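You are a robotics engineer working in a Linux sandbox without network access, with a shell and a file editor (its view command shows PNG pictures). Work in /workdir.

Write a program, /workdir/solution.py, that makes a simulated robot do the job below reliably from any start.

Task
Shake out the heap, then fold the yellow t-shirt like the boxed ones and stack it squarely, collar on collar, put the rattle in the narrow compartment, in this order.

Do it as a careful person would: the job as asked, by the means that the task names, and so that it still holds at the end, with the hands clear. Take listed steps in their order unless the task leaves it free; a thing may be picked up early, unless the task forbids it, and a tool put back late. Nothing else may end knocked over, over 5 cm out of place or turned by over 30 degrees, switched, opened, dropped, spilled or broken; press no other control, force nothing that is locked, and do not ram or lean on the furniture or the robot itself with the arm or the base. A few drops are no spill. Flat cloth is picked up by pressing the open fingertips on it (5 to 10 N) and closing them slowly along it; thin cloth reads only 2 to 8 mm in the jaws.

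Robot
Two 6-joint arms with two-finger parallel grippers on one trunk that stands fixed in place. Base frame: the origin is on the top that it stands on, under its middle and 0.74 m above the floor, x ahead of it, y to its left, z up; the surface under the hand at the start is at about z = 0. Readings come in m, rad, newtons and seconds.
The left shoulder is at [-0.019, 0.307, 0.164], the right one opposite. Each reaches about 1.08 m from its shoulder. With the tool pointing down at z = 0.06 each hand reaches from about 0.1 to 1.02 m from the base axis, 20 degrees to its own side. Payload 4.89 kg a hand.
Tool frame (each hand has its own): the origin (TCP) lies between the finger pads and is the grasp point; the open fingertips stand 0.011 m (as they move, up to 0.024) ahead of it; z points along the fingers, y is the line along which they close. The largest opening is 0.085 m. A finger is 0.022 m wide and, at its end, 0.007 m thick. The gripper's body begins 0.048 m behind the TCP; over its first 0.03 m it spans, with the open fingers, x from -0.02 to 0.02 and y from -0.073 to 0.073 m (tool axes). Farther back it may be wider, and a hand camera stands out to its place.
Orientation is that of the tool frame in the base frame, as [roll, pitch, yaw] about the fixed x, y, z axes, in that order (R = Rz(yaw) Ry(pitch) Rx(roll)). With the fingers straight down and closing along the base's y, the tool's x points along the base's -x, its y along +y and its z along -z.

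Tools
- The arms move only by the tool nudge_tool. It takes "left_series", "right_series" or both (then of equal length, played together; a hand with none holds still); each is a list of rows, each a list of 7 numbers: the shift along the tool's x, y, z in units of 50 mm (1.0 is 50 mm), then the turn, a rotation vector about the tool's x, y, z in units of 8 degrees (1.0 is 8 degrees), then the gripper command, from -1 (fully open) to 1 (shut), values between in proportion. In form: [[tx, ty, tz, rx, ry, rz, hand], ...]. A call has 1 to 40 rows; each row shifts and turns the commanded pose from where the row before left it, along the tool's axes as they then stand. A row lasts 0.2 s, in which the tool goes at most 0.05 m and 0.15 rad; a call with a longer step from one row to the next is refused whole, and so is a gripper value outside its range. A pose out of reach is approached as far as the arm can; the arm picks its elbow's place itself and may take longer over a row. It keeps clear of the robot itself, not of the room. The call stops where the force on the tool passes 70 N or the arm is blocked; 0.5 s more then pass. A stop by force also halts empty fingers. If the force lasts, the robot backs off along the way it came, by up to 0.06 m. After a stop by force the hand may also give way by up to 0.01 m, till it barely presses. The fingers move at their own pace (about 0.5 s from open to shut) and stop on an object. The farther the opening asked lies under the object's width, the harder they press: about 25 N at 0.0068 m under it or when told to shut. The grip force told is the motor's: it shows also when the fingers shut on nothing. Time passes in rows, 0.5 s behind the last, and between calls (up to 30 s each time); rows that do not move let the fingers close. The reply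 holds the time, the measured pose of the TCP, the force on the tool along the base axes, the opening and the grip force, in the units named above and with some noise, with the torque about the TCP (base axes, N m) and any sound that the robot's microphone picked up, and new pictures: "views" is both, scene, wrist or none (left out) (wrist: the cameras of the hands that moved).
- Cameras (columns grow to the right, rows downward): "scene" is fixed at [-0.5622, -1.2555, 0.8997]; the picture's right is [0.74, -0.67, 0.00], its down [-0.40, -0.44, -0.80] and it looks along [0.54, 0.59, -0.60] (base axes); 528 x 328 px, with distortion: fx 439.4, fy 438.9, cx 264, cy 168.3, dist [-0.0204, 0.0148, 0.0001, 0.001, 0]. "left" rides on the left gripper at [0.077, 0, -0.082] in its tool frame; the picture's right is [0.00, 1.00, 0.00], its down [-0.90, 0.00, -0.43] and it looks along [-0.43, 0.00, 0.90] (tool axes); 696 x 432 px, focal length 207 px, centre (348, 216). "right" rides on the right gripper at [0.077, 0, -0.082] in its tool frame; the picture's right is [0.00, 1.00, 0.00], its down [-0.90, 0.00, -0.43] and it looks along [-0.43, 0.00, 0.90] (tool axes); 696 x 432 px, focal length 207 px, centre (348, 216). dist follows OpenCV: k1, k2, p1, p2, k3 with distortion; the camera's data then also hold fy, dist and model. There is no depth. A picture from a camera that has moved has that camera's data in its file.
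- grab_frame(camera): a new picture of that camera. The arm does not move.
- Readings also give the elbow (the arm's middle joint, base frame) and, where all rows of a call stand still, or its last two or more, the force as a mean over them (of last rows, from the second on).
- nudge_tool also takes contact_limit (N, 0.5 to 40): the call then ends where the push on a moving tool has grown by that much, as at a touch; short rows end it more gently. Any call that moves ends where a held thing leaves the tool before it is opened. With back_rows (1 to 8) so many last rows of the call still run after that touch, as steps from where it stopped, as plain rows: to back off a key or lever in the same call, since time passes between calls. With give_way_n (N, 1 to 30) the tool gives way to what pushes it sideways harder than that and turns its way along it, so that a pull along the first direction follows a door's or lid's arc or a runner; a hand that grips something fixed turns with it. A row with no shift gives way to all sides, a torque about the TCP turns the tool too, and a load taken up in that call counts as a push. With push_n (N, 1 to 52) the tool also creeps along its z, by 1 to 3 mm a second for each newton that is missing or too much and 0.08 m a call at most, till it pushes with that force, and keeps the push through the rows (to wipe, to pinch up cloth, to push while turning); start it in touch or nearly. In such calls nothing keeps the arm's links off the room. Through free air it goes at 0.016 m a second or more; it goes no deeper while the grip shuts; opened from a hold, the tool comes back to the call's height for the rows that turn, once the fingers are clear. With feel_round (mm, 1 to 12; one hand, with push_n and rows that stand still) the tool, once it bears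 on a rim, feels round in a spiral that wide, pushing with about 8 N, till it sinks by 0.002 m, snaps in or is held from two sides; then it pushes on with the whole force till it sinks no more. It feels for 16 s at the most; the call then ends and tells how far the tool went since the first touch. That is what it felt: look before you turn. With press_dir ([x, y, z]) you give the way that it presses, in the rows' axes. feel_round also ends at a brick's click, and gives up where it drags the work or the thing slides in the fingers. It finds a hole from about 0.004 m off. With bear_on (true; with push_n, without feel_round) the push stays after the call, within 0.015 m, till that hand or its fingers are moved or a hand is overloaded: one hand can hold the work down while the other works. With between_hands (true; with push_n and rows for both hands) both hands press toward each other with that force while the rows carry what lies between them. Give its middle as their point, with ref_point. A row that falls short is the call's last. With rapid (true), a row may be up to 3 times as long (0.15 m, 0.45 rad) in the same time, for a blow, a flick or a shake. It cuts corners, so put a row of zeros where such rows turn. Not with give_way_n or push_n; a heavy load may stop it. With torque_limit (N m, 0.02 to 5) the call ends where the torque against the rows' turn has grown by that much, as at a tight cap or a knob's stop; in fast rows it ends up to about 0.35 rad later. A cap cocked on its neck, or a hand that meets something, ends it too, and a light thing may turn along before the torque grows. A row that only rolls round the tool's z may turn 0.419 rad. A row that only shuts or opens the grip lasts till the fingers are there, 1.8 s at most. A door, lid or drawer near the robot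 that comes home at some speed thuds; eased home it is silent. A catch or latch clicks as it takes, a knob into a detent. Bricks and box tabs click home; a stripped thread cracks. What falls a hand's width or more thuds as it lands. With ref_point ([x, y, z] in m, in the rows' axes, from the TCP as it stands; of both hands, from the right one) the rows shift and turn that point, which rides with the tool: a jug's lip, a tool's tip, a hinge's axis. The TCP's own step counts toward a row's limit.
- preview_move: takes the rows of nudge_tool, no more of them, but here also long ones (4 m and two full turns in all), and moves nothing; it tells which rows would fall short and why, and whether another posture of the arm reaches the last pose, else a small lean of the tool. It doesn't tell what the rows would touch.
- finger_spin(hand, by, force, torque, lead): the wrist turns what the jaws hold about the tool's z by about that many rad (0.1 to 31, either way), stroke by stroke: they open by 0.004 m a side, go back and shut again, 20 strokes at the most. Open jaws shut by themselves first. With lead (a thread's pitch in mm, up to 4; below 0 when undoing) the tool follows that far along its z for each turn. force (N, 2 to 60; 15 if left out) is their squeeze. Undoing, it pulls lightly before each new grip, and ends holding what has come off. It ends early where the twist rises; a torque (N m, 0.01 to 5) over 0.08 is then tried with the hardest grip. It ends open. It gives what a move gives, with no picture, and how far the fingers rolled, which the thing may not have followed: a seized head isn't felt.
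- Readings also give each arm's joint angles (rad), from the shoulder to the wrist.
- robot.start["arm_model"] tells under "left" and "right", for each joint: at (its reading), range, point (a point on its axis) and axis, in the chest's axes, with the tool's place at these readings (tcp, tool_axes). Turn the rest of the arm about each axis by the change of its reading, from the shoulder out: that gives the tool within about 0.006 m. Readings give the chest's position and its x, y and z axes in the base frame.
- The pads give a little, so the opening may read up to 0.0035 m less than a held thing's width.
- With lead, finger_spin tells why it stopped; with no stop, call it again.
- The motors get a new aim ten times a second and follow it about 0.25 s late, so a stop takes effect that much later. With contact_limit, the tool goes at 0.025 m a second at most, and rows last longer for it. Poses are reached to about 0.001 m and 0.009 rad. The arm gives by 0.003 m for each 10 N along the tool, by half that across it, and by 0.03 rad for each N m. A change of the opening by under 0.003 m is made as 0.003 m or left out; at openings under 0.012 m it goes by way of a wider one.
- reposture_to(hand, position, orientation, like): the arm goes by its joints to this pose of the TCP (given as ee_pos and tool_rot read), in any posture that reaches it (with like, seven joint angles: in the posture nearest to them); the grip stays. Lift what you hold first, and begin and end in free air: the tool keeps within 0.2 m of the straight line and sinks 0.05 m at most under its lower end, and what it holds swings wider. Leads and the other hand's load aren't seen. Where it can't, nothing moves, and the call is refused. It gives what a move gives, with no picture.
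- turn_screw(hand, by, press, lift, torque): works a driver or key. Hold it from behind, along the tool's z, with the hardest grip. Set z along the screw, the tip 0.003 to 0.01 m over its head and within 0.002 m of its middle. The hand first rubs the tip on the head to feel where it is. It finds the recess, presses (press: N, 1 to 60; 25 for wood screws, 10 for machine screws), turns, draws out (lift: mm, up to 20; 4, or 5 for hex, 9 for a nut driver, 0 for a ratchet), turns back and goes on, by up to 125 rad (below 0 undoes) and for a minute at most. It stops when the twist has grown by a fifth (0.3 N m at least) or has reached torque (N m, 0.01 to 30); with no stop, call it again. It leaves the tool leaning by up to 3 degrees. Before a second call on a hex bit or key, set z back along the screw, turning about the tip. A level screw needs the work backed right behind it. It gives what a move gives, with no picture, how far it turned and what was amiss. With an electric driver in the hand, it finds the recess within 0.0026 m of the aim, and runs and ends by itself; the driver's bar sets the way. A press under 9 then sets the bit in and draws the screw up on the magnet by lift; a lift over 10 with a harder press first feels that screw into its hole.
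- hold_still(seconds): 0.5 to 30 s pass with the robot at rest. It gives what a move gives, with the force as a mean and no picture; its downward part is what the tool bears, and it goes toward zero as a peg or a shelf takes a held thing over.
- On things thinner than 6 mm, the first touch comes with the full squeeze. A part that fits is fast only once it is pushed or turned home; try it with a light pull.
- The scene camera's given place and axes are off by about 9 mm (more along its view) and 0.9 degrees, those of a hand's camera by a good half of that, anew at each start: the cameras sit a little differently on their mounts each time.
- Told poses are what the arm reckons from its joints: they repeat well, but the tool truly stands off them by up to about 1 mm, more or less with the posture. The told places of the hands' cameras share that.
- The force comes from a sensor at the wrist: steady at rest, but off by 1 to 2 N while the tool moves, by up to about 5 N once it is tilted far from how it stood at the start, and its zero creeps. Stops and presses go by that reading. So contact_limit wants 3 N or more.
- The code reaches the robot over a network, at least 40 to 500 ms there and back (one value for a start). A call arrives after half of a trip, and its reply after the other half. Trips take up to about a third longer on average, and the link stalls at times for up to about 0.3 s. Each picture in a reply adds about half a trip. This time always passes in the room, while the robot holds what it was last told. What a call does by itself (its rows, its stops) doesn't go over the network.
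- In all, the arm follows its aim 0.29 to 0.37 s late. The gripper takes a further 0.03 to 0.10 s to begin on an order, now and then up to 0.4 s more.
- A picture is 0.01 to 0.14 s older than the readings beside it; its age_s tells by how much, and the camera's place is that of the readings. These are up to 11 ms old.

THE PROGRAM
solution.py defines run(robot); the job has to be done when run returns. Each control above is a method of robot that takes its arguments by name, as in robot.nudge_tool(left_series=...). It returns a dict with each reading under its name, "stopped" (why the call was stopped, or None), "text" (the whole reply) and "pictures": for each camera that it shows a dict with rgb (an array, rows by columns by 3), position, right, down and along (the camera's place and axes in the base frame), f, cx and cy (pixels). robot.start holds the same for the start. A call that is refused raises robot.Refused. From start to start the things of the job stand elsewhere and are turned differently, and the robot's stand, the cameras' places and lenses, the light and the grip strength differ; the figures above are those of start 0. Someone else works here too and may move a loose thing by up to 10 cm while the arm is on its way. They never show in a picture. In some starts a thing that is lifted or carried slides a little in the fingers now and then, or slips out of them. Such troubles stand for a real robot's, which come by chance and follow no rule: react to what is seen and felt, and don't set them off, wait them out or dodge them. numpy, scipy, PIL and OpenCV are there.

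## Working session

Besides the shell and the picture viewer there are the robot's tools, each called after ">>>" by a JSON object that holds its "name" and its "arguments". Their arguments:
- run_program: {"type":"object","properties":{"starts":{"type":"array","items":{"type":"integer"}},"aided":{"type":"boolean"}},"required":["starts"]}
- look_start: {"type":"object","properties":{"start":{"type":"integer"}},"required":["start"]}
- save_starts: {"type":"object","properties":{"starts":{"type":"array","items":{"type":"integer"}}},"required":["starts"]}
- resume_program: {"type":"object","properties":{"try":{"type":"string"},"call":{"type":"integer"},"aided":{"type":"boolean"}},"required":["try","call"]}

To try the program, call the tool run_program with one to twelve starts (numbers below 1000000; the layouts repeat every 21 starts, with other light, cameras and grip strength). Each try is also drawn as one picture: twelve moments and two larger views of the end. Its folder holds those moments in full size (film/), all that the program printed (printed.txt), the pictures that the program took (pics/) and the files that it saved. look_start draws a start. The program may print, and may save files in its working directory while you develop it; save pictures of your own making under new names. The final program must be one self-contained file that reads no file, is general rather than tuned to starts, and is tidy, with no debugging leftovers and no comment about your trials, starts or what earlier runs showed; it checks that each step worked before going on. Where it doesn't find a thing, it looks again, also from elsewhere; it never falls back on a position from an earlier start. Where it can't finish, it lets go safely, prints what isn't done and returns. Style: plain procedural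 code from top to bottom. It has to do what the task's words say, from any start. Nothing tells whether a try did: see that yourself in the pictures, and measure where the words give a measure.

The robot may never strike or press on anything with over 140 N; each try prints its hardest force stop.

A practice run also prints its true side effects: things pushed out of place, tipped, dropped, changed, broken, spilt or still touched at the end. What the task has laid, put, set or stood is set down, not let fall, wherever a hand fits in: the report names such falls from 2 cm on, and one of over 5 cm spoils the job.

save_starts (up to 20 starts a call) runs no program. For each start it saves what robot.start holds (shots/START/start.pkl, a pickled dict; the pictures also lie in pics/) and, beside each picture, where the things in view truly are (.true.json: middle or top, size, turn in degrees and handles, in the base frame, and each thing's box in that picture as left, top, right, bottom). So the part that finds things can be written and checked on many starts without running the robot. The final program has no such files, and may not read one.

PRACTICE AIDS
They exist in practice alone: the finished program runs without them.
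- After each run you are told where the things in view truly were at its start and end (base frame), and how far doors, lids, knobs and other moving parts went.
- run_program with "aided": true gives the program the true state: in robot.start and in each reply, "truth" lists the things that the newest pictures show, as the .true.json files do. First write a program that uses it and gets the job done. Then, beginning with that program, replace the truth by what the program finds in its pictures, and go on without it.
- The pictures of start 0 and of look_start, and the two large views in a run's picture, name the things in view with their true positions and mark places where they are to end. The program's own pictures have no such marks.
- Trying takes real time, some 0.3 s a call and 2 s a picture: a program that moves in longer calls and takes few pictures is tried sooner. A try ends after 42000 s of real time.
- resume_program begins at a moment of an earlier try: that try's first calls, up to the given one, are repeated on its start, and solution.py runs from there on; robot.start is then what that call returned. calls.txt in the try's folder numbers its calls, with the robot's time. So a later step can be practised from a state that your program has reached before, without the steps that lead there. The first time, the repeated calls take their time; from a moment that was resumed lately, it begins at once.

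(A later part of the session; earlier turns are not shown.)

>>> {"name": "run_program", "arguments": {"starts": [421,423,424,425,426,427,428,430,433,436,439,440]}}

```text
start 421: the program ran to its end; ended at 311 s after 127 calls; force stops 0; side effects: none; picture: runs/024_start421/film.png
truly, at the start (base frame, m): yellow t-shirt middle [0.552, -0.71, 0.028], its own corners (two of the hem, then the upper outer ends) [[0.496, -0.676, 0.002], [0.499, -0.768, 0.002], [0.522, -0.802, 0.001], [0.532, -0.619, 0.001]], the middle of its top edge [0.642, -0.757, 0.002], 20% lying open; rattle middle [0.03, 0.112, 0.016], turned -144.0 degrees; narrow compartment top [0.007, -0.677, 0.004], turned -100.0 degrees; folded red t-shirt middle [0.177, -0.708, 0.035], turned -99.0 degrees; folded green t-shirt middle [0.183, -0.715, 0.014], turned -100.0 degrees; keepsake box middle [0.142, -0.7, 0.015], turned -100.0 degrees
truly, at the end (base frame, m): yellow t-shirt middle [0.364, -0.227, 0.015], its own corners (two of the hem, then the upper outer ends) [[0.274, -0.117, 0.002], [0.27, -0.214, 0.008], [0.333, -0.252, 0.012], [0.397, -0.191, 0.013]], the middle of its top edge [0.28, -0.163, 0.002], 26% lying open; rattle middle [0.01, -0.653, 0.02], turned 81.0 degrees; narrow compartment top [0.007, -0.677, 0.004], turned -100.0 degrees; folded red t-shirt middle [0.176, -0.708, 0.035], turned -99.0 degrees; folded green t-shirt middle [0.183, -0.715, 0.014], turned -100.0 degrees; keepsake box middle [0.142, -0.7, 0.015], turned -100.0 degrees
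truly, parts that move: light switch rocker turns from -7 (shut) to 7 (open) degrees: 7 at the start, 7 to 7 on the way, 7 at the end
Starting over: a move ended early: it fell short
Trying again: the fingers missed the rattle
Not done: shaking out, folding and stacking the yellow t-shirt (a move ended early: it fell short)

start 423: the program ran to its end; ended at 391 s after 135 calls; force stops 0; side effects: none; picture: runs/024_start423/film.png
truly, at the start (base frame, m): yellow t-shirt middle [0.579, -0.75, 0.028], its own corners (two of the hem, then the upper outer ends) [[0.513, -0.755, 0.002], [0.571, -0.827, 0.002], [0.608, -0.842, 0.001], [0.509, -0.688, 0.001]], the middle of its top edge [0.679, -0.735, 0.002], 21% lying open; rattle middle [0.102, 0.063, 0.016], turned -127.0 degrees; narrow compartment top [0.071, -0.673, 0.004], turned -109.0 degrees; light switch rocker middle [0.734, -0.9, 0.403], turned to 7.0 degrees (shut -7.0, open 7.0)
truly, at the end (base frame, m): yellow t-shirt middle [0.227, -0.73, 0.06], its own corners (two of the hem, then the upper outer ends) [[0.351, -0.705, 0.053], [0.305, -0.8, 0.063], [0.225, -0.784, 0.055], [0.249, -0.689, 0.061]], the middle of its top edge [0.329, -0.769, 0.047], 27% lying open; rattle middle [0.072, -0.675, 0.02], turned 69.0 degrees; narrow compartment top [0.071, -0.673, 0.004], turned -109.0 degrees; folded red t-shirt middle [0.233, -0.732, 0.035], turned -109.0 degrees; folded green t-shirt middle [0.239, -0.732, 0.014], turned -110.0 degrees; keepsake box middle [0.201, -0.718, 0.015], turned -109.0 degrees
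truly, parts that move: light switch rocker turns from -7 (shut) to 7 (open) degrees: 7 at the start, 7 to 7 on the way, 7 at the end
All done.

start 424: the program ran to its end; ended at 286 s after 106 calls; force stops 0; side effects: none; picture: runs/024_start424/film.png
truly, at the start (base frame, m): yellow t-shirt middle [0.559, -0.668, 0.028], its own corners (two of the hem, then the upper outer ends) [[0.5, -0.64, 0.002], [0.513, -0.731, 0.002], [0.54, -0.763, 0.001], [0.529, -0.58, 0.001]], the middle of its top edge [0.654, -0.704, 0.002], 20% lying open; rattle middle [0.108, -0.035, 0.016], turned -104.0 degrees; narrow compartment top [0.046, -0.728, 0.004], turned -101.0 degrees; folded red t-shirt middle [0.215, -0.764, 0.035], turned -101.0 degrees; folded green t-shirt middle [0.222, -0.77, 0.014], turned -102.0 degrees; keepsake box middle [0.181, -0.755, 0.015], turned -101.0 degrees
truly, at the end (base frame, m): yellow t-shirt middle [0.213, -0.759, 0.058], its own corners (two of the hem, then the upper outer ends) [[0.321, -0.717, 0.056], [0.308, -0.851, 0.05], [0.25, -0.749, 0.05], [0.21, -0.758, 0.062]], the middle of its top edge [0.328, -0.772, 0.047], 28% lying open; rattle middle [0.044, -0.746, 0.02], turned 79.0 degrees; narrow compartment top [0.046, -0.728, 0.004], turned -101.0 degrees; folded red t-shirt middle [0.215, -0.764, 0.035], turned -101.0 degrees; folded green t-shirt middle [0.222, -0.77, 0.014], turned -102.0 degrees
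truly, parts that move: light switch rocker turns from -7 (shut) to 7 (open) degrees: 7 at the start, 7 to 7 on the way, 7 at the end
All done.

start 425: the program ran to its end; ended at 268 s after 96 calls; force stops 0; side effects: none; picture: runs/024_start425/film.png
truly, at the start (base frame, m): yellow t-shirt middle [0.52, -0.647, 0.028], its own corners (two of the hem, then the upper outer ends) [[0.456, -0.632, 0.002], [0.489, -0.718, 0.002], [0.521, -0.744, 0.001], [0.472, -0.567, 0.001]], the middle of its top edge [0.621, -0.663, 0.002], 21% lying open; rattle middle [0.059, 0.137, 0.016], turned -73.0 degrees; narrow compartment top [0.078, -0.684, 0.004], turned -86.0 degrees; folded red t-shirt middle [0.25, -0.673, 0.035], turned -85.0 degrees; folded green t-shirt middle [0.259, -0.668, 0.014], turned -86.0 degrees
truly, at the end (base frame, m): yellow t-shirt middle [0.239, -0.669, 0.059], its own corners (two of the hem, then the upper outer ends) [[0.332, -0.572, 0.052], [0.345, -0.693, 0.053], [0.246, -0.716, 0.055], [0.254, -0.61, 0.061]], the middle of its top edge [0.352, -0.673, 0.05], 28% lying open; rattle middle [0.08, -0.673, 0.02], turned 95.0 degrees; narrow compartment top [0.078, -0.684, 0.004], turned -86.0 degrees; folded red t-shirt middle [0.25, -0.673, 0.035], turned -85.0 degrees; folded green t-shirt middle [0.259, -0.668, 0.014], turned -86.0 degrees; keepsake box middle [0.214, -0.674, 0.015], turned -86.0 degrees
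truly, parts that move: light switch rocker turns from -7 (shut) to 7 (open) degrees: 7 at the start, 7 to 7 on the way, 7 at the end
All done.

start 426: the program ran to its end; ended at 416 s after 152 calls; force stops 0; side effects: none; picture: runs/024_start426/film.png
truly, at the start (base frame, m): yellow t-shirt middle [0.483, -0.837, 0.028], its own corners (two of the hem, then the upper outer ends) [[0.417, -0.841, 0.002], [0.473, -0.914, 0.002], [0.51, -0.93, 0.001], [0.414, -0.774, 0.001]], the middle of its top edge [0.584, -0.824, 0.002], 20% lying open; rattle middle [0.006, -0.093, 0.016], turned 16.0 degrees; narrow compartment top [0.037, -0.811, 0.004], turned -83.0 degrees; folded red t-shirt middle [0.208, -0.792, 0.035], turned -82.0 degrees; folded green t-shirt middle [0.217, -0.785, 0.014], turned -84.0 degrees
truly, at the end (base frame, m): yellow t-shirt middle [0.198, -0.792, 0.059], its own corners (two of the hem, then the upper outer ends) [[0.291, -0.719, 0.048], [0.293, -0.878, 0.057], [0.236, -0.833, 0.05], [0.204, -0.749, 0.058]], the middle of its top edge [0.305, -0.769, 0.047], 29% lying open; rattle middle [0.04, -0.791, 0.02], turned -83.0 degrees; narrow compartment top [0.037, -0.811, 0.004], turned -83.0 degrees
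truly, parts that move: light switch rocker turns from -7 (shut) to 7 (open) degrees: 7 at the start, 7 to 7 on the way, 7 at the end
All done.

start 427: the program ran to its end; ended at 481 s after 170 calls; force stops 0; side effects: none; picture: runs/024_start427/film.png
truly, at the start (base frame, m): yellow t-shirt middle [0.504, -0.647, 0.028], its own corners (two of the hem, then the upper outer ends) [[0.439, -0.64, 0.002], [0.481, -0.721, 0.002], [0.515, -0.743, 0.001], [0.447, -0.573, 0.001]], the middle of its top edge [0.606, -0.651, 0.002], 20% lying open; narrow compartment top [-0.011, -0.714, 0.004], turned -77.0 degrees; folded red t-shirt middle [0.158, -0.677, 0.035], turned -76.0 degrees; folded green t-shirt middle [0.166, -0.668, 0.014], turned -78.0 degrees; keepsake box middle [0.123, -0.683, 0.015], turned -77.0 degrees
truly, at the end (base frame, m): yellow t-shirt middle [0.152, -0.677, 0.059], its own corners (two of the hem, then the upper outer ends) [[0.225, -0.588, 0.054], [0.257, -0.701, 0.056], [0.192, -0.7, 0.053], [0.159, -0.633, 0.06]], the middle of its top edge [0.261, -0.661, 0.047], 28% lying open; rattle middle [-0.011, -0.691, 0.02], turned 103.0 degrees; narrow compartment top [-0.011, -0.714, 0.004], turned -77.0 degrees; folded red t-shirt middle [0.158, -0.677, 0.035], turned -76.0 degrees; folded green t-shirt middle [0.166, -0.668, 0.014], turned -78.0 degrees; keepsake box middle [0.123, -0.683, 0.015], turned -77.0 degrees
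All done.

start 428: the program ran to its end; ended at 324 s after 113 calls; force stops 0; side effects: none; picture: runs/024_start428/film.png
truly, at the start (base frame, m): yellow t-shirt middle [0.572, -0.634, 0.028], its own corners (two of the hem, then the upper outer ends) [[0.514, -0.602, 0.002], [0.522, -0.693, 0.002], [0.546, -0.727, 0.001], [0.547, -0.543, 0.001]], the middle of its top edge [0.664, -0.676, 0.002], 21% lying open; rattle middle [0.073, 0.144, 0.016], turned -3.0 degrees; narrow compartment top [0.03, -0.685, 0.004], turned -91.0 degrees; folded red t-shirt middle [0.203, -0.69, 0.035], turned -90.0 degrees; folded green t-shirt middle [0.21, -0.69, 0.014], turned -92.0 degrees; keepsake box middle [0.167, -0.688, 0.015], turned -91.0 degrees
truly, at the end (base frame, m): yellow t-shirt middle [0.194, -0.693, 0.058], its own corners (two of the hem, then the upper outer ends) [[0.299, -0.643, 0.053], [0.308, -0.797, 0.05], [0.214, -0.754, 0.053], [0.188, -0.673, 0.061]], the middle of its top edge [0.301, -0.683, 0.061], 29% lying open; rattle middle [0.031, -0.672, 0.02], turned -90.0 degrees; narrow compartment top [0.03, -0.685, 0.004], turned -91.0 degrees; folded red t-shirt middle [0.203, -0.69, 0.035], turned -90.0 degrees; folded green t-shirt middle [0.21, -0.69, 0.014], turned -92.0 degrees; keepsake box middle [0.167, -0.688, 0.015], turned -91.0 degrees
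truly, parts that move: light switch rocker turns from -7 (shut) to 7 (open) degrees: 7 at the start, 7 to 7 on the way, 7 at the end
All done.

start 430: the program ran to its end; ended at 413 s after 146 calls; force stops 0; side effects: none; picture: runs/024_start430/film.png
truly, at the start (base frame, m): yellow t-shirt middle [0.56, -0.681, 0.028], its own corners (two of the hem, then the upper outer ends) [[0.5, -0.655, 0.002], [0.516, -0.745, 0.002], [0.542, -0.776, 0.001], [0.528, -0.594, 0.001]], the middle of its top edge [0.656, -0.716, 0.002], 20% lying open; rattle middle [0.1, 0.11, 0.016], turned -103.0 degrees; narrow compartment top [0.078, -0.667, 0.004], turned -90.0 degrees; folded red t-shirt middle [0.25, -0.669, 0.035], turned -89.0 degrees; folded green t-shirt middle [0.258, -0.667, 0.014], turned -91.0 degrees; keepsake box middle [0.215, -0.667, 0.015], turned -90.0 degrees
truly, at the end (base frame, m): yellow t-shirt middle [0.242, -0.664, 0.059], its own corners (two of the hem, then the upper outer ends) [[0.326, -0.575, 0.058], [0.345, -0.74, 0.056], [0.269, -0.702, 0.051], [0.264, -0.606, 0.058]], the middle of its top edge [0.353, -0.669, 0.047], 29% lying open; rattle middle [0.078, -0.661, 0.02], turned 90.0 degrees; narrow compartment top [0.078, -0.667, 0.004], turned -90.0 degrees; folded red t-shirt middle [0.25, -0.669, 0.035], turned -89.0 degrees; folded green t-shirt middle [0.258, -0.667, 0.014], turned -91.0 degrees; keepsake box middle [0.215, -0.667, 0.015], turned -90.0 degrees
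truly, parts that move: light switch rocker turns from -7 (shut) to 7 (open) degrees: 7 at the start, 7 to 7 on the way, 7 at the end
Starting over: the sides are not folded neatly
All done.

start 433: the program ran to its end; ended at 361 s after 132 calls; force stops 0; side effects: none; picture: runs/024_start433/film.png
truly, at the start (base frame, m): yellow t-shirt middle [0.493, -0.716, 0.028], its own corners (two of the hem, then the upper outer ends) [[0.428, -0.719, 0.002], [0.483, -0.793, 0.002], [0.52, -0.809, 0.001], [0.425, -0.652, 0.001]], the middle of its top edge [0.594, -0.704, 0.002], 21% lying open; rattle middle [0.107, 0.057, 0.016], turned -63.0 degrees; narrow compartment top [0.056, -0.766, 0.004], turned -80.0 degrees; folded red t-shirt middle [0.226, -0.738, 0.035], turned -79.0 degrees; folded green t-shirt middle [0.234, -0.729, 0.014], turned -81.0 degrees; keepsake box middle [0.191, -0.742, 0.015], turned -80.0 degrees
truly, at the end (base frame, m): yellow t-shirt middle [0.218, -0.745, 0.059], its own corners (two of the hem, then the upper outer ends) [[0.304, -0.686, 0.053], [0.325, -0.808, 0.057], [0.259, -0.788, 0.062], [0.232, -0.681, 0.055]], the middle of its top edge [0.322, -0.737, 0.048], 28% lying open; rattle middle [0.054, -0.743, 0.02], turned 101.0 degrees; narrow compartment top [0.055, -0.766, 0.004], turned -80.0 degrees; folded red t-shirt middle [0.225, -0.738, 0.035], turned -79.0 degrees; folded green t-shirt middle [0.233, -0.729, 0.014], turned -80.0 degrees; keepsake box middle [0.191, -0.742, 0.015], turned -80.0 degrees
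truly, parts that move: light switch rocker turns from -7 (shut) to 7 (open) degrees: 7 at the start, 7 to 7 on the way, 7 at the end
All done.

start 436: the program ran to its end; ended at 295 s after 109 calls; force stops 0; side effects: none; picture: runs/024_start436/film.png
truly, at the start (base frame, m): yellow t-shirt middle [0.605, -0.745, 0.028], its own corners (two of the hem, then the upper outer ends) [[0.543, -0.725, 0.002], [0.569, -0.813, 0.002], [0.599, -0.841, 0.001], [0.563, -0.661, 0.001]], the middle of its top edge [0.704, -0.768, 0.002], 20% lying open; rattle middle [0.105, -0.037, 0.016], turned 77.0 degrees; narrow compartment top [0.097, -0.65, 0.004], turned -99.0 degrees
truly, at the end (base frame, m): yellow t-shirt middle [0.265, -0.677, 0.058], its own corners (two of the hem, then the upper outer ends) [[0.38, -0.613, 0.052], [0.354, -0.735, 0.056], [0.321, -0.694, 0.059], [0.265, -0.684, 0.05]], the middle of its top edge [0.379, -0.677, 0.055], 29% lying open; rattle middle [0.105, -0.638, 0.02], turned -98.0 degrees; narrow compartment top [0.097, -0.65, 0.004], turned -99.0 degrees; folded red t-shirt middle [0.268, -0.678, 0.035], turned -98.0 degrees; folded green t-shirt middle [0.274, -0.684, 0.014], turned -99.0 degrees; keepsake box middle [0.233, -0.67, 0.015], turned -99.0 degrees
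All done.

start 439: the program ran to its end; ended at 256 s after 83 calls; force stops 0; side effects: none; picture: runs/024_start439/film.png
truly, at the start (base frame, m): yellow t-shirt middle [0.575, -0.588, 0.028], its own corners (two of the hem, then the upper outer ends) [[0.523, -0.548, 0.002], [0.517, -0.64, 0.002], [0.535, -0.676, 0.001], [0.564, -0.495, 0.001]], the middle of its top edge [0.66, -0.644, 0.002], 20% lying open; rattle middle [0.104, 0.077, 0.016], turned 118.0 degrees; narrow compartment top [0.014, -0.669, 0.004], turned -87.0 degrees; folded red t-shirt middle [0.187, -0.661, 0.035], turned -86.0 degrees; light switch rocker middle [0.734, -0.8, 0.403], turned to 7.0 degrees (shut -7.0, open 7.0); folded green t-shirt middle [0.196, -0.656, 0.014], turned -87.0 degrees; keepsake box middle [0.151, -0.661, 0.015], turned -87.0 degrees
truly, at the end (base frame, m): yellow t-shirt middle [0.184, -0.652, 0.059], its own corners (two of the hem, then the upper outer ends) [[0.265, -0.6, 0.056], [0.3, -0.689, 0.051], [0.191, -0.632, 0.062], [0.178, -0.617, 0.071]], the middle of its top edge [0.3, -0.654, 0.048], 29% lying open; rattle middle [0.017, -0.648, 0.02], turned -86.0 degrees; narrow compartment top [0.014, -0.669, 0.004], turned -87.0 degrees; folded red t-shirt middle [0.184, -0.661, 0.035], turned -86.0 degrees; folded green t-shirt middle [0.194, -0.657, 0.014], turned -88.0 degrees; keepsake box middle [0.151, -0.661, 0.015], turned -87.0 degrees
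truly, parts that move: light switch rocker turns from -7 (shut) to 7 (open) degrees: 7 at the start, 7 to 7 on the way, 7 at the end
All done.

start 440: the program ran to its end; ended at 383 s after 127 calls; force stops 0; side effects: none; picture: runs/024_start440/film.png
truly, at the start (base frame, m): yellow t-shirt middle [0.468, -0.613, 0.028], its own corners (two of the hem, then the upper outer ends) [[0.415, -0.574, 0.002], [0.413, -0.666, 0.002], [0.432, -0.702, 0.001], [0.455, -0.52, 0.001]], the middle of its top edge [0.555, -0.666, 0.002], 21% lying open; rattle middle [0.059, 0.119, 0.016], turned 170.0 degrees; narrow compartment top [0.051, -0.707, 0.004], turned -95.0 degrees; light switch rocker middle [0.684, -0.85, 0.403], turned to 7.0 degrees (shut -7.0, open 7.0); folded red t-shirt middle [0.223, -0.726, 0.035], turned -95.0 degrees; folded green t-shirt middle [0.23, -0.73, 0.014], turned -96.0 degrees
truly, at the end (base frame, m): yellow t-shirt middle [0.219, -0.723, 0.059], its own corners (two of the hem, then the upper outer ends) [[0.315, -0.698, 0.056], [0.32, -0.792, 0.053], [0.234, -0.749, 0.06], [0.269, -0.718, 0.072]], the middle of its top edge [0.326, -0.737, 0.048], 28% lying open; rattle middle [0.053, -0.696, 0.02], turned 85.0 degrees; narrow compartment top [0.051, -0.707, 0.004], turned -95.0 degrees; folded red t-shirt middle [0.223, -0.726, 0.035], turned -95.0 degrees; folded green t-shirt middle [0.23, -0.73, 0.014], turned -96.0 degrees; keepsake box middle [0.188, -0.721, 0.015], turned -95.0 degrees
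truly, parts that move: light switch rocker turns from -7 (shut) to 7 (open) degrees: 7 at the start, 7 to 7 on the way, 7 at the end
All done.
```

```bash
cd /workdir; for s in 421 423 424 425 426 427 428 430 433 436 439 440; do r=runs/024_start$s; echo $s $(stat -c %y $r/pics | cut -c1-19) $(ls $r/pics/*.png | wc -l) $(tail -1 $r/calls.txt); done; cat runs/024_start421/calls.txt | tail -75 | tr '\n' ';'; ls runs/024_start421/film runs/024_start421/pics | grep -v json | tr '\n' ' '
```

```text
421 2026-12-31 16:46:49 39 127 311.0 s nudge_tool
423 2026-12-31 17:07:31 43 135 390.7 s nudge_tool
424 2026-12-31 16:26:14 32 106 285.6 s nudge_tool
425 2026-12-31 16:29:59 31 96 268.2 s nudge_tool
426 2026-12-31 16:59:40 40 152 416.3 s nudge_tool
427 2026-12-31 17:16:35 48 170 480.6 s nudge_tool
428 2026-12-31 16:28:21 34 113 324.1 s nudge_tool
430 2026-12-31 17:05:06 46 146 412.7 s nudge_tool
433 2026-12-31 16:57:50 40 132 361.4 s nudge_tool
436 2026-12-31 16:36:43 35 109 295.0 s nudge_tool
439 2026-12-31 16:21:53 28 83 255.4 s nudge_tool
440 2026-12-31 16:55:31 38 127 383.0 s nudge_tool
53 136.5 s grab_frame;54 140.8 s nudge_tool;55 144.8 s nudge_tool;56 148.5 s nudge_tool;57 153.5 s nudge_tool;58 155.6 s nudge_tool;59 155.6 s grab_frame;60 155.7 s grab_frame;61 159.7 s nudge_tool;62 163.3 s nudge_tool;63 167.6 s nudge_tool;64 172.4 s nudge_tool;65 174.9 s nudge_tool;66 174.9 s grab_frame;67 175.0 s grab_frame;68 178.8 s nudge_tool;69 182.8 s nudge_tool;70 186.3 s nudge_tool;71 191.4 s nudge_tool;72 193.4 s nudge_tool;73 193.5 s grab_frame;74 193.6 s grab_frame;75 198.8 s nudge_tool;76 200.8 s nudge_tool;77 205.2 s nudge_tool;78 208.8 s nudge_tool;79 208.9 s grab_frame;80 209.0 s grab_frame;81 213.9 s nudge_tool;82 215.7 s nudge_tool;83 219.5 s nudge_tool;84 223.2 s nudge_tool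;85 223.2 s grab_frame;86 223.3 s grab_frame;87 227.7 s nudge_tool;88 229.7 s nudge_tool;89 233.2 s nudge_tool;90 234.6 s nudge_tool;91 236.0 s nudge_tool;92 243.1 s nudge_tool;93 243.2 s grab_frame;94 248.9 s nudge_tool;95 249.0 s grab_frame;96 251.1 s preview_move;97 253.4 s preview_move;98 260.8 s nudge_tool;99 260.9 s grab_frame;100 263.1 s nudge_tool;101 264.8 s nudge_tool;102 267.2 s nudge_tool;103 267.3 s grab_frame;104 268.5 s preview_move;105 270.1 s preview_move;106 272.5 s nudge_tool;107 272.5 s grab_frame;108 275.0 s nudge_tool;109 278.1 s nudge_tool;110 279.2 s nudge_tool;111 282.1 s nudge_tool;112 284.0 s nudge_tool;113 284.1 s grab_frame;114 284.9 s preview_move;115 286.9 s nudge_tool;116 287.0 s grab_frame;117 287.8 s preview_move;118 289.4 s nudge_tool;119 289.4 s grab_frame;120 292.3 s nudge_tool;121 298.8 s nudge_tool;122 300.6 s nudge_tool;123 302.8 s nudge_tool;124 306.7 s nudge_tool;125 306.7 s grab_frame;126 307.8 s nudge_tool;127 311.0 s nudge_tool;runs/024_start421/film: 00_0s.png 01_20s.png 02_42s.png 03_63s.png 04_85s.png 05_109s.png 06_124s.png 07_154s.png 08_183s.png 09_220s.png 10_263s.png 11_311s.png  runs/024_start421/pics: 000_left.png 000_right.png 000_scene.png 002_left.png 003_right.png 006_right.png 008_right.png 010_right.png 019_left.png 020_right.png 030_left.png 031_right.png 040_left.png 041_right.png 051_left.png 052_right.png 061_left.png 062_right.png 070_left.png 071_right.png 079_left.png 080_right.png 088_left.png 089_right.png 097_left.png 098_right.png 104_left.png 105_right.png 111_left.png 112_right.png 120_right.png 123_right.png 127_right.png 132_right.png 136_right.png 143_right.png 146_right.png 149_right.png 156_right.png 
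```

View /workdir/runs/024_start421/film.png

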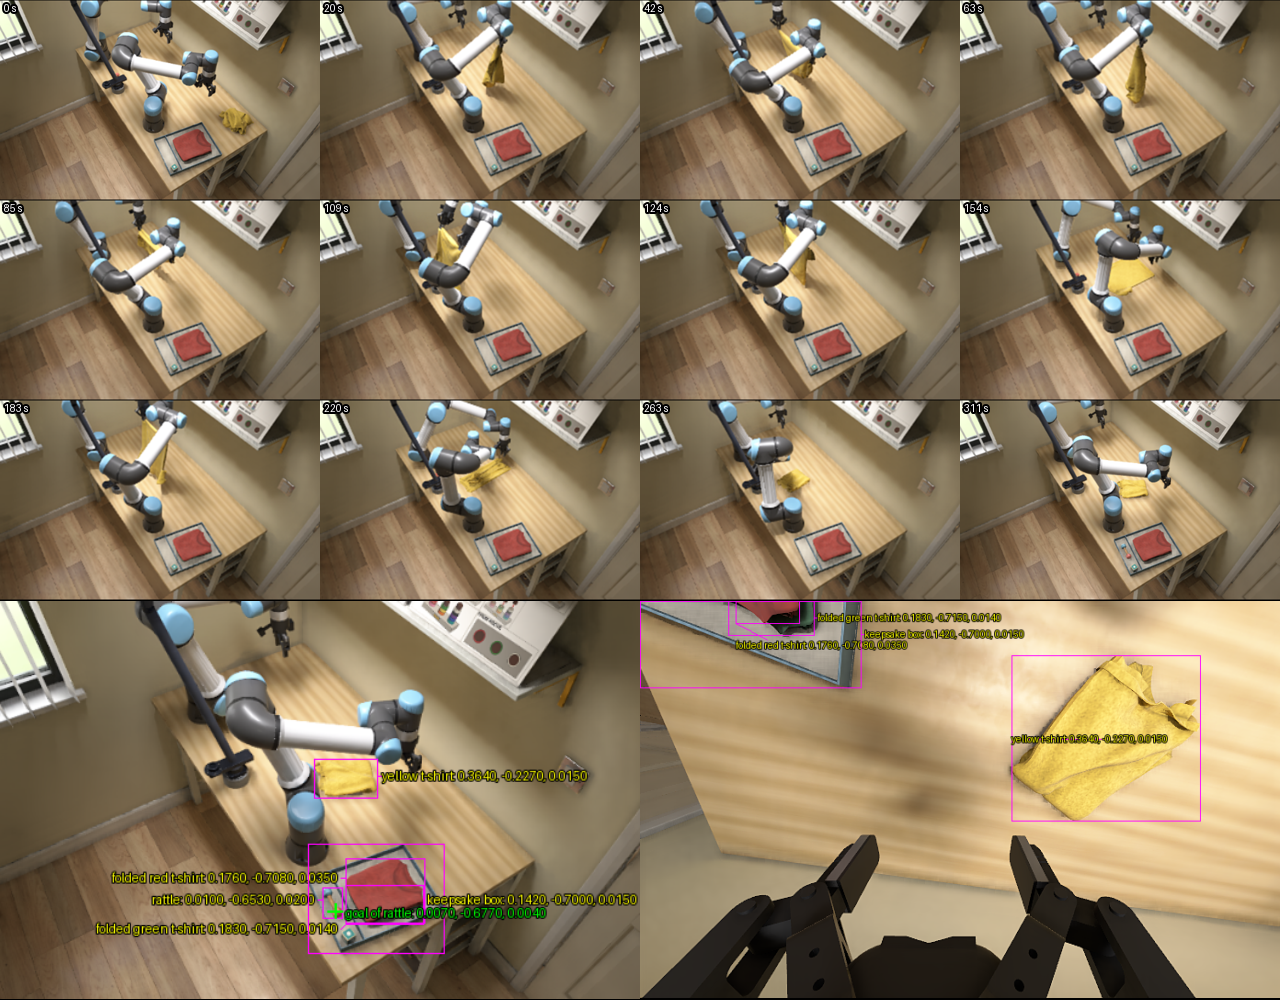

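```bash
cd /workdir; ls runs | tail -30; wc -l src/*.py; cat runs/024_start421/printed.txt; cat runs/024_start421/calls.txt | tail -60
```

```text
020_start220
020_start223
020_start230
020_start232
021_start220
022_start220
023_start315
023_start316
023_start321
023_start322
023_start326
023_start327
023_start329
023_start330
023_start331
023_start332
023_start333
023_start334
024_start421
024_start423
024_start424
024_start425
024_start426
024_start427
024_start428
024_start430
024_start433
024_start436
024_start439
024_start440
  320 src/a_base.py
  440 src/b_see.py
  580 src/c_do.py
  130 src/d_rattle.py
   28 src/e_run.py
 1498 total
Starting over: a move ended early: it fell short
Trying again: the fingers missed the rattle
Not done: shaking out, folding and stacking the yellow t-shirt (a move ended early: it fell short)
68 178.8 s nudge_tool
69 182.8 s nudge_tool
70 186.3 s nudge_tool
71 191.4 s nudge_tool
72 193.4 s nudge_tool
73 193.5 s grab_frame
74 193.6 s grab_frame
75 198.8 s nudge_tool
76 200.8 s nudge_tool
77 205.2 s nudge_tool
78 208.8 s nudge_tool
79 208.9 s grab_frame
80 209.0 s grab_frame
81 213.9 s nudge_tool
82 215.7 s nudge_tool
83 219.5 s nudge_tool
84 223.2 s nudge_tool
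85 223.2 s grab_frame
86 223.3 s grab_frame
87 227.7 s nudge_tool
88 229.7 s nudge_tool
89 233.2 s nudge_tool
90 234.6 s nudge_tool
91 236.0 s nudge_tool
92 243.1 s nudge_tool
93 243.2 s grab_frame
94 248.9 s nudge_tool
95 249.0 s grab_frame
96 251.1 s preview_move
97 253.4 s preview_move
98 260.8 s nudge_tool
99 260.9 s grab_frame
100 263.1 s nudge_tool
101 264.8 s nudge_tool
102 267.2 s nudge_tool
103 267.3 s grab_frame
104 268.5 s preview_move
105 270.1 s preview_move
106 272.5 s nudge_tool
107 272.5 s grab_frame
108 275.0 s nudge_tool
109 278.1 s nudge_tool
110 279.2 s nudge_tool
111 282.1 s nudge_tool
112 284.0 s nudge_tool
113 284.1 s grab_frame
114 284.9 s preview_move
115 286.9 s nudge_tool
116 287.0 s grab_frame
117 287.8 s preview_move
118 289.4 s nudge_tool
119 289.4 s grab_frame
120 292.3 s nudge_tool
121 298.8 s nudge_tool
122 300.6 s nudge_tool
123 302.8 s nudge_tool
124 306.7 s nudge_tool
125 306.7 s grab_frame
126 307.8 s nudge_tool
127 311.0 s nudge_tool
```

```bash
cd /workdir; cat src/a_base.py
```

```text
"""Shake out the yellow t-shirt, fold it like the boxed ones, stack it on them, then put the rattle away.

A hand's pose is (x, y, z of the shut fingertips, yaw, lean toward x, lean toward y, opening): metres and degrees.
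At yaw 0 the fingers close along y and the camera is on the robot's side.
"""
import re
import time
from itertools import product

import cv2
import numpy as np
from scipy.ndimage import gaussian_filter1d
from scipy.optimize import least_squares
from scipy.spatial import cKDTree
from scipy.spatial.transform import Rotation

HANDS = ("left", "right")
SIDE = {"left": 1, "right": -1}
JOINTS = [0, 1, 3, 4, 5, 6]
UPRIGHT = np.diag([-1.0, 1.0, -1.0])
TIP = 0.024                                  # the shut fingertips stand this far ahead of the TCP
WIDE = 0.085                                 # the largest opening
MIDDLE = -0.04                               # y of the stretch of table that both hands reach well
SIDE_WALL, SHELF_DEPTH, SHELF_HEIGHT = 0.58, 0.235, 0.675
PIXEL = 0.0015                               # grain of the views from above
S = {}                                       # the robot, and what is known of it and of the room


class Trouble(Exception):
    """A step did not go as planned."""


class Blocked(Trouble):
    """There is no clear way to do a step; nothing has moved."""


# ---------------------------------------------------------------- geometry

def unit(v):
    return np.asarray(v, float) / (np.linalg.norm(v) + 1e-12)


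def heading(v):
    return float(np.degrees(np.arctan2(v[1], v[0])))


def along(degrees):
    return np.array([np.cos(np.radians(degrees)), np.sin(np.radians(degrees))])


def across(v):
    return np.array([-v[1], v[0]])


def wrap(angle, period=360.0):
    return (angle + period / 2) % period - period / 2


def turn(vector):
    return cv2.Rodrigues(np.asarray(vector, float))[0]


def turn_vector(matrix):
    return cv2.Rodrigues(matrix)[0].ravel()


def leaning(lean):
    return turn(np.radians([lean[1], -lean[0], 0]))


def tool_frame(pose):
    """The TCP and the tool's axes at a pose."""
    axes = leaning(pose[4:6]) @ turn([0, 0, np.radians(pose[3])]) @ UPRIGHT
    return pose[:3] - TIP * axes[:, 2], axes


def attitude(axes, near):
    """The yaw, within half a turn of a given one, and the lean that give these axes of the tool."""
    lean = unit(axes[:2, 2]) * np.degrees(np.arccos(np.clip(-axes[2, 2], -1, 1)))
    return near + wrap(heading((leaning(lean).T @ axes @ UPRIGHT)[:, 0]) - near), lean


def at(xy=None, z=None, yaw=None, lean=None, grip=None, pace=0.047):
    """A waypoint: what is left out stays as it is; pace is the longest step of a row on the way to it."""
    point = np.full(8, np.nan)
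    for where, value in ((slice(0, 2), xy), (2, z), (3, yaw), (slice(4, 6), lean), (6, grip), (7, pace)):
        if value is not None:
            point[where] = value
    return point


def chain(*stages):
    """Joins stages, each {hand: waypoints}, into one path; a hand with fewer waypoints waits."""
    path = {hand: [] for hand in HANDS if any(hand in stage for stage in stages)}
    for stage in stages:
        length = max(len(points) for points in stage.values())
        for hand in path:
            points = list(stage.get(hand, []))
            path[hand] += points + [at()] * (length - len(points))
    return path


def row_poses(path, spin=8.0):
    """The pose of each hand after every row of a path."""
    path = chain(path)
    now = {hand: S["pose"][hand] for hand in path}
    rows = {hand: [] for hand in path}
    for points in zip(*path.values()):
        goal, count = {}, 1
        for hand, point in zip(path, points):
            goal[hand] = np.where(np.isnan(point[:7]), now[hand], point[:7])
            change = goal[hand] - now[hand]
            tilt = np.linalg.norm(change[4:6])
            shift = np.linalg.norm(change[:3]) + TIP * np.radians(tilt)
            count = max(count, int(np.ceil(max(shift / point[7], np.hypot(change[3], tilt) / spin) - 1e-6)))
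        for hand in path:
            rows[hand] += [now[hand] + (goal[hand] - now[hand]) * (i + 1) / count for i in range(count)]
        now = goal
    return rows


# ---------------------------------------------------------------- the arms and the room they need

def arm_at(hand, angles):
    """The joints' points and axes, the TCP and the tool's axes at these joint angles."""
    model = S["model"][hand]
    rotation, shift, points, axes = np.eye(3), S["chest"], [], []
    for j in JOINTS:
        points.append(rotation @ model["point"][j] + shift)
        axes.append(unit(rotation @ model["axis"][j]))
        step = turn(axes[-1] * (angles[j] - model["at"][j]))
        rotation, shift = step @ rotation, step @ (shift - points[-1]) + points[-1]
    return np.array(points), np.array(axes), rotation @ model["tcp"] + shift, rotation @ np.array(model["tool_axes"]).T


def angles_for(hand, angles, pose):
    """The joint angles for a pose, found from nearby ones; None if it is out of reach or right over the arm's foot."""
    angles, (goal, goal_axes) = angles.copy(), tool_frame(pose)
    low, high = np.array(S["model"][hand]["range"])[JOINTS].T
    for _ in range(25):
        points, axes, tcp, tool = arm_at(hand, angles)
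        error = np.r_[goal - tcp, turn_vector(goal_axes @ tool.T)]
        if np.abs(error).max() < 1e-3:
            in_range = np.all((angles[JOINTS] > low + 0.03) & (angles[JOINTS] < high - 0.03))
            return angles if in_range and np.linalg.norm((points[3] - points[0])[:2]) > 0.1 else None
        jacobian = np.vstack([np.cross(axes, tcp - points).T, axes.T])
        step = jacobian.T @ np.linalg.solve(jacobian @ jacobian.T + 1e-5 * np.eye(6), error)
        angles[JOINTS] += step * min(1, 0.4 / np.abs(step).max())
    return None


def arm_balls(hand, angles):
    """The arm's links as balls (x, y, z, radius): six for the foot and upper arm, and last, six for the hand."""
    joint, _, tcp, tool = arm_at(hand, angles)
    offset, wrist = unit(joint[4] - joint[3]), unit(joint[5] - joint[4])
    elbow = joint[2] + offset * ((joint[3] - joint[2]) @ offset)
    balls = [(np.r_[joint[0][:2], 0.10], 0.08), (np.r_[joint[0][:2], 0.16], 0.08), (joint[1], 0.085)]
    balls += [(joint[1] + (joint[2] - joint[1]) * part, 0.06) for part in (0.25, 0.5, 0.75)]
    balls += [(joint[2], 0.08), (elbow, 0.065), (joint[3] - offset * 0.015, 0.055),
              ((joint[3] + joint[4]) / 2, 0.045), (joint[4] - wrist * 0.015, 0.055)]
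    balls += [(elbow + (joint[3] - elbow) * part, 0.048) for part in (0.2, 0.4, 0.6, 0.8)]
    balls += [(tcp + tool @ place, radius) for place, radius in (
        ((0, 0, -0.255), 0.055), ((0, 0, -0.19), 0.045), ((0, 0, -0.13), 0.045),
        ((0.085, 0, -0.10), 0.028), ((0, 0.04, -0.07), 0.031), ((0, -0.04, -0.07), 0.031))]
    return np.array([(*centre, radius) for centre, radius in balls])


def gap_between(these, those):
    return float((np.linalg.norm(these[:, None, :3] - those[:, :3], axis=2) - these[:, None, 3] - those[:, 3]).min())


def room_gap(balls):
    """How far the balls keep from the walls, the shelf, the table and the robot's post."""
    x, y, z, radius = balls.T
    shelf = np.hypot(np.maximum(S["wall"] - SHELF_DEPTH - x, 0), np.maximum(SHELF_HEIGHT - z, 0))
    post = np.hypot(x + 0.3 * np.maximum(z - 0.1, 0), y) - 0.025
    bracket = np.linalg.norm(np.maximum(np.abs(balls[:, :3] - (0.01, 0, 0.08)) - (0.07, 0.03, 0.015), 0), axis=1)
    return float((np.min([S["wall"] - x, SIDE_WALL - y, shelf, post, bracket, z + 0.015], axis=0) - radius).min())


def clearance(path):
    """The least room that a path leaves around the arms; negative if it can't be followed."""
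    rows, angles = row_poses(path), dict(S["angles"])
    balls = {hand: arm_balls(hand, angles[hand]) for hand in HANDS}
    least = 1.0
    for i in range(len(next(iter(rows.values()))))[::-2][::-1]:
        for hand in rows:
            angles[hand] = angles_for(hand, angles[hand], rows[hand][i])
            if angles[hand] is None:
                return -1.0
            balls[hand] = arm_balls(hand, angles[hand])
            least = min(least, room_gap(balls[hand]), gap_between(balls[hand][:6], balls[hand][-6:]) - 0.01)
        least = min(least, gap_between(balls["left"], balls["right"]) - 0.01)
        if least < 0:
            break
    return least


# ---------------------------------------------------------------- moving

def note(reply):
    for hand in HANDS:
        S["tool"][hand] = (np.array(reply[hand + "_ee_pos"], float),
                           Rotation.from_euler("xyz", reply[hand + "_tool_rot"]).as_matrix())
        S["angles"][hand] = np.array(reply[hand + "_joint angles"], float)
        S["force"][hand] = np.array(reply[hand + "_force"], float)
        S["width"][hand] = reply[hand + "_width"]
        S["squeeze"][hand] = reply[hand + "_finger_force"]


def measured_pose(hand):
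    (tcp, axes), asked = S["tool"][hand], S["pose"][hand]
    yaw, lean = attitude(axes, asked[3])
    return np.r_[tcp + TIP * axes[:, 2], yaw, lean, asked[6]]


def begin(robot):
    S.update(robot=robot, model=robot.start["arm_model"], chest=np.array(robot.start["chest position"], float),
             began=time.monotonic(), marks={hand: [] for hand in HANDS},
             tool={}, angles={}, force={}, width={}, squeeze={}, pose={})
    note(robot.start)
    S["wall"] = max([0.68] + [arm_balls(hand, S["angles"][hand])[:, 0].max() + 0.07 for hand in HANDS])
    for hand in HANDS:
        S["pose"][hand] = np.r_[np.zeros(6), S["width"][hand]]
        S["pose"][hand] = measured_pose(hand)


def series(hand, poses):
    """Rows for nudge_tool. A hand that presses on something stands off the pose it was last told."""
    place, axes = tool_frame(S["pose"][hand]) if np.linalg.norm(S["force"][hand]) > 2.5 else S["tool"][hand]
    rows = []
    for pose in poses:
        next_place, next_axes = tool_frame(pose)
        rows.append(np.r_[axes.T @ (next_place - place) / 0.05, turn_vector(axes.T @ next_axes) / np.radians(8),
                          np.clip(1 - 2 * pose[6] / WIDE, -1, 1)].tolist())
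        place, axes = next_place, next_axes
    return rows


def move(path, **options):
    """Follows a path. Tells whether it ended early at a touch that was asked for; any other stop is Trouble."""
    rows = row_poses(path, 22.0 if options.get("rapid") else 7.8)
    while any(rows.values()):
        part = {hand: poses[:40] for hand, poses in rows.items()}
        try:
            reply = S["robot"].nudge_tool(views="none", **options,
                                          **{hand + "_series": series(hand, part[hand]) for hand in part})
        except S["robot"].Refused as refusal:
            raise Trouble("a move was refused: %s" % refusal)
        note(reply)
        S["pose"].update({hand: poses[-1] for hand, poses in part.items()})
        astray = any(np.linalg.norm(measured_pose(hand)[:3] - S["pose"][hand][:3]) > 0.02 for hand in part)
        if not reply["stopped"] and not astray:
            rows = {hand: poses[40:] for hand, poses in rows.items()}
            continue
        found = re.search(r"row (\d+)(?: \((left|right) hand\))?.*left the tool", reply["stopped"] or "")
        row = min(int(found[1]), len(next(iter(part.values())))) if found else 0
        S["pose"].update({hand: poses[row - 1] for hand, poses in part.items()})
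        harmless = found and all(S["pose"][hand][6] > 0.012 for hand in part if found[2] in (hand, None))
        for hand in part:
            S["pose"][hand] = measured_pose(hand)
            if S["squeeze"][hand] < 3:
                S["pose"][hand][6] = S["width"][hand]
        if harmless:
            rows = row_poses({hand: [np.r_[pose, 0.047] for pose in poses[row:]] for hand, poses in rows.items()}, 7.9)
        elif "contact_limit" in options and reply["stopped"]:
            return True
        else:
            raise Trouble("a move ended early: %s" % (reply["stopped"] or "it fell short"))
    return False


def in_reach(path):
    """Whether the robot itself finds that it can follow a path."""
    rows = row_poses(path)
    every = 1 + len(next(iter(rows.values()))) // 40
    try:
        reply = S["robot"].preview_move(**{hand + "_series": series(hand, rows[hand][::-every][::-1]) for hand in rows})
    except S["robot"].Refused:
        return False
    return "fall short" not in reply["text"]


REST = {"left": at((0.42, 0.36), 0.20, -10, (0, 0), WIDE), "right": at((0.42, -0.44), 0.20, 10, (0, 0), WIDE)}


def routes(goals):
    """Ways through free air to the goals, the shortest first; a hand without a goal goes to rest."""
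    goals = {**REST, **goals}
    up = {hand: [at(z=np.clip(S["pose"][hand][2], 0.13, 0.33))] for hand in HANDS}
    over = {hand: [np.r_[goal[:2], np.clip(goal[2], 0.13, 0.33), goal[3:]]] for hand, goal in goals.items()}
    down = {hand: [goal] for hand, goal in goals.items()}
    yield chain(up, over, down)
    for first, second in (HANDS, HANDS[::-1]):
        yield chain(up, {first: over[first]}, {second: over[second]}, down)
    out = {hand: [at((max(S["pose"][hand][0], 0.36), S["pose"][hand][1]))] for hand in HANDS}
    inward = {hand: [at((max(goal[0], 0.36), goal[1]), over[hand][0][2], goal[3])] for hand, goal in goals.items()}
    yield chain(up, out, inward, over, down)
    yield chain(up, out, {hand: [REST[hand]] for hand in HANDS}, inward, over, down)


def route(goals, then=None):
    """A clear way to the goals that also leaves the path behind it clear, with the room it leaves; or None."""
    best = None
    for way in routes(goals):
        room = clearance(chain(way, then) if then else way)
        if room > 0.002 and (best is None or room > best[1]):
            best = (way, room)
        if room > 0.012:
            break
    return best


def travel(goals):
    found = route(goals)
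    if found is None:
        raise Blocked("no clear way for the hands")
    move(found[0])
```

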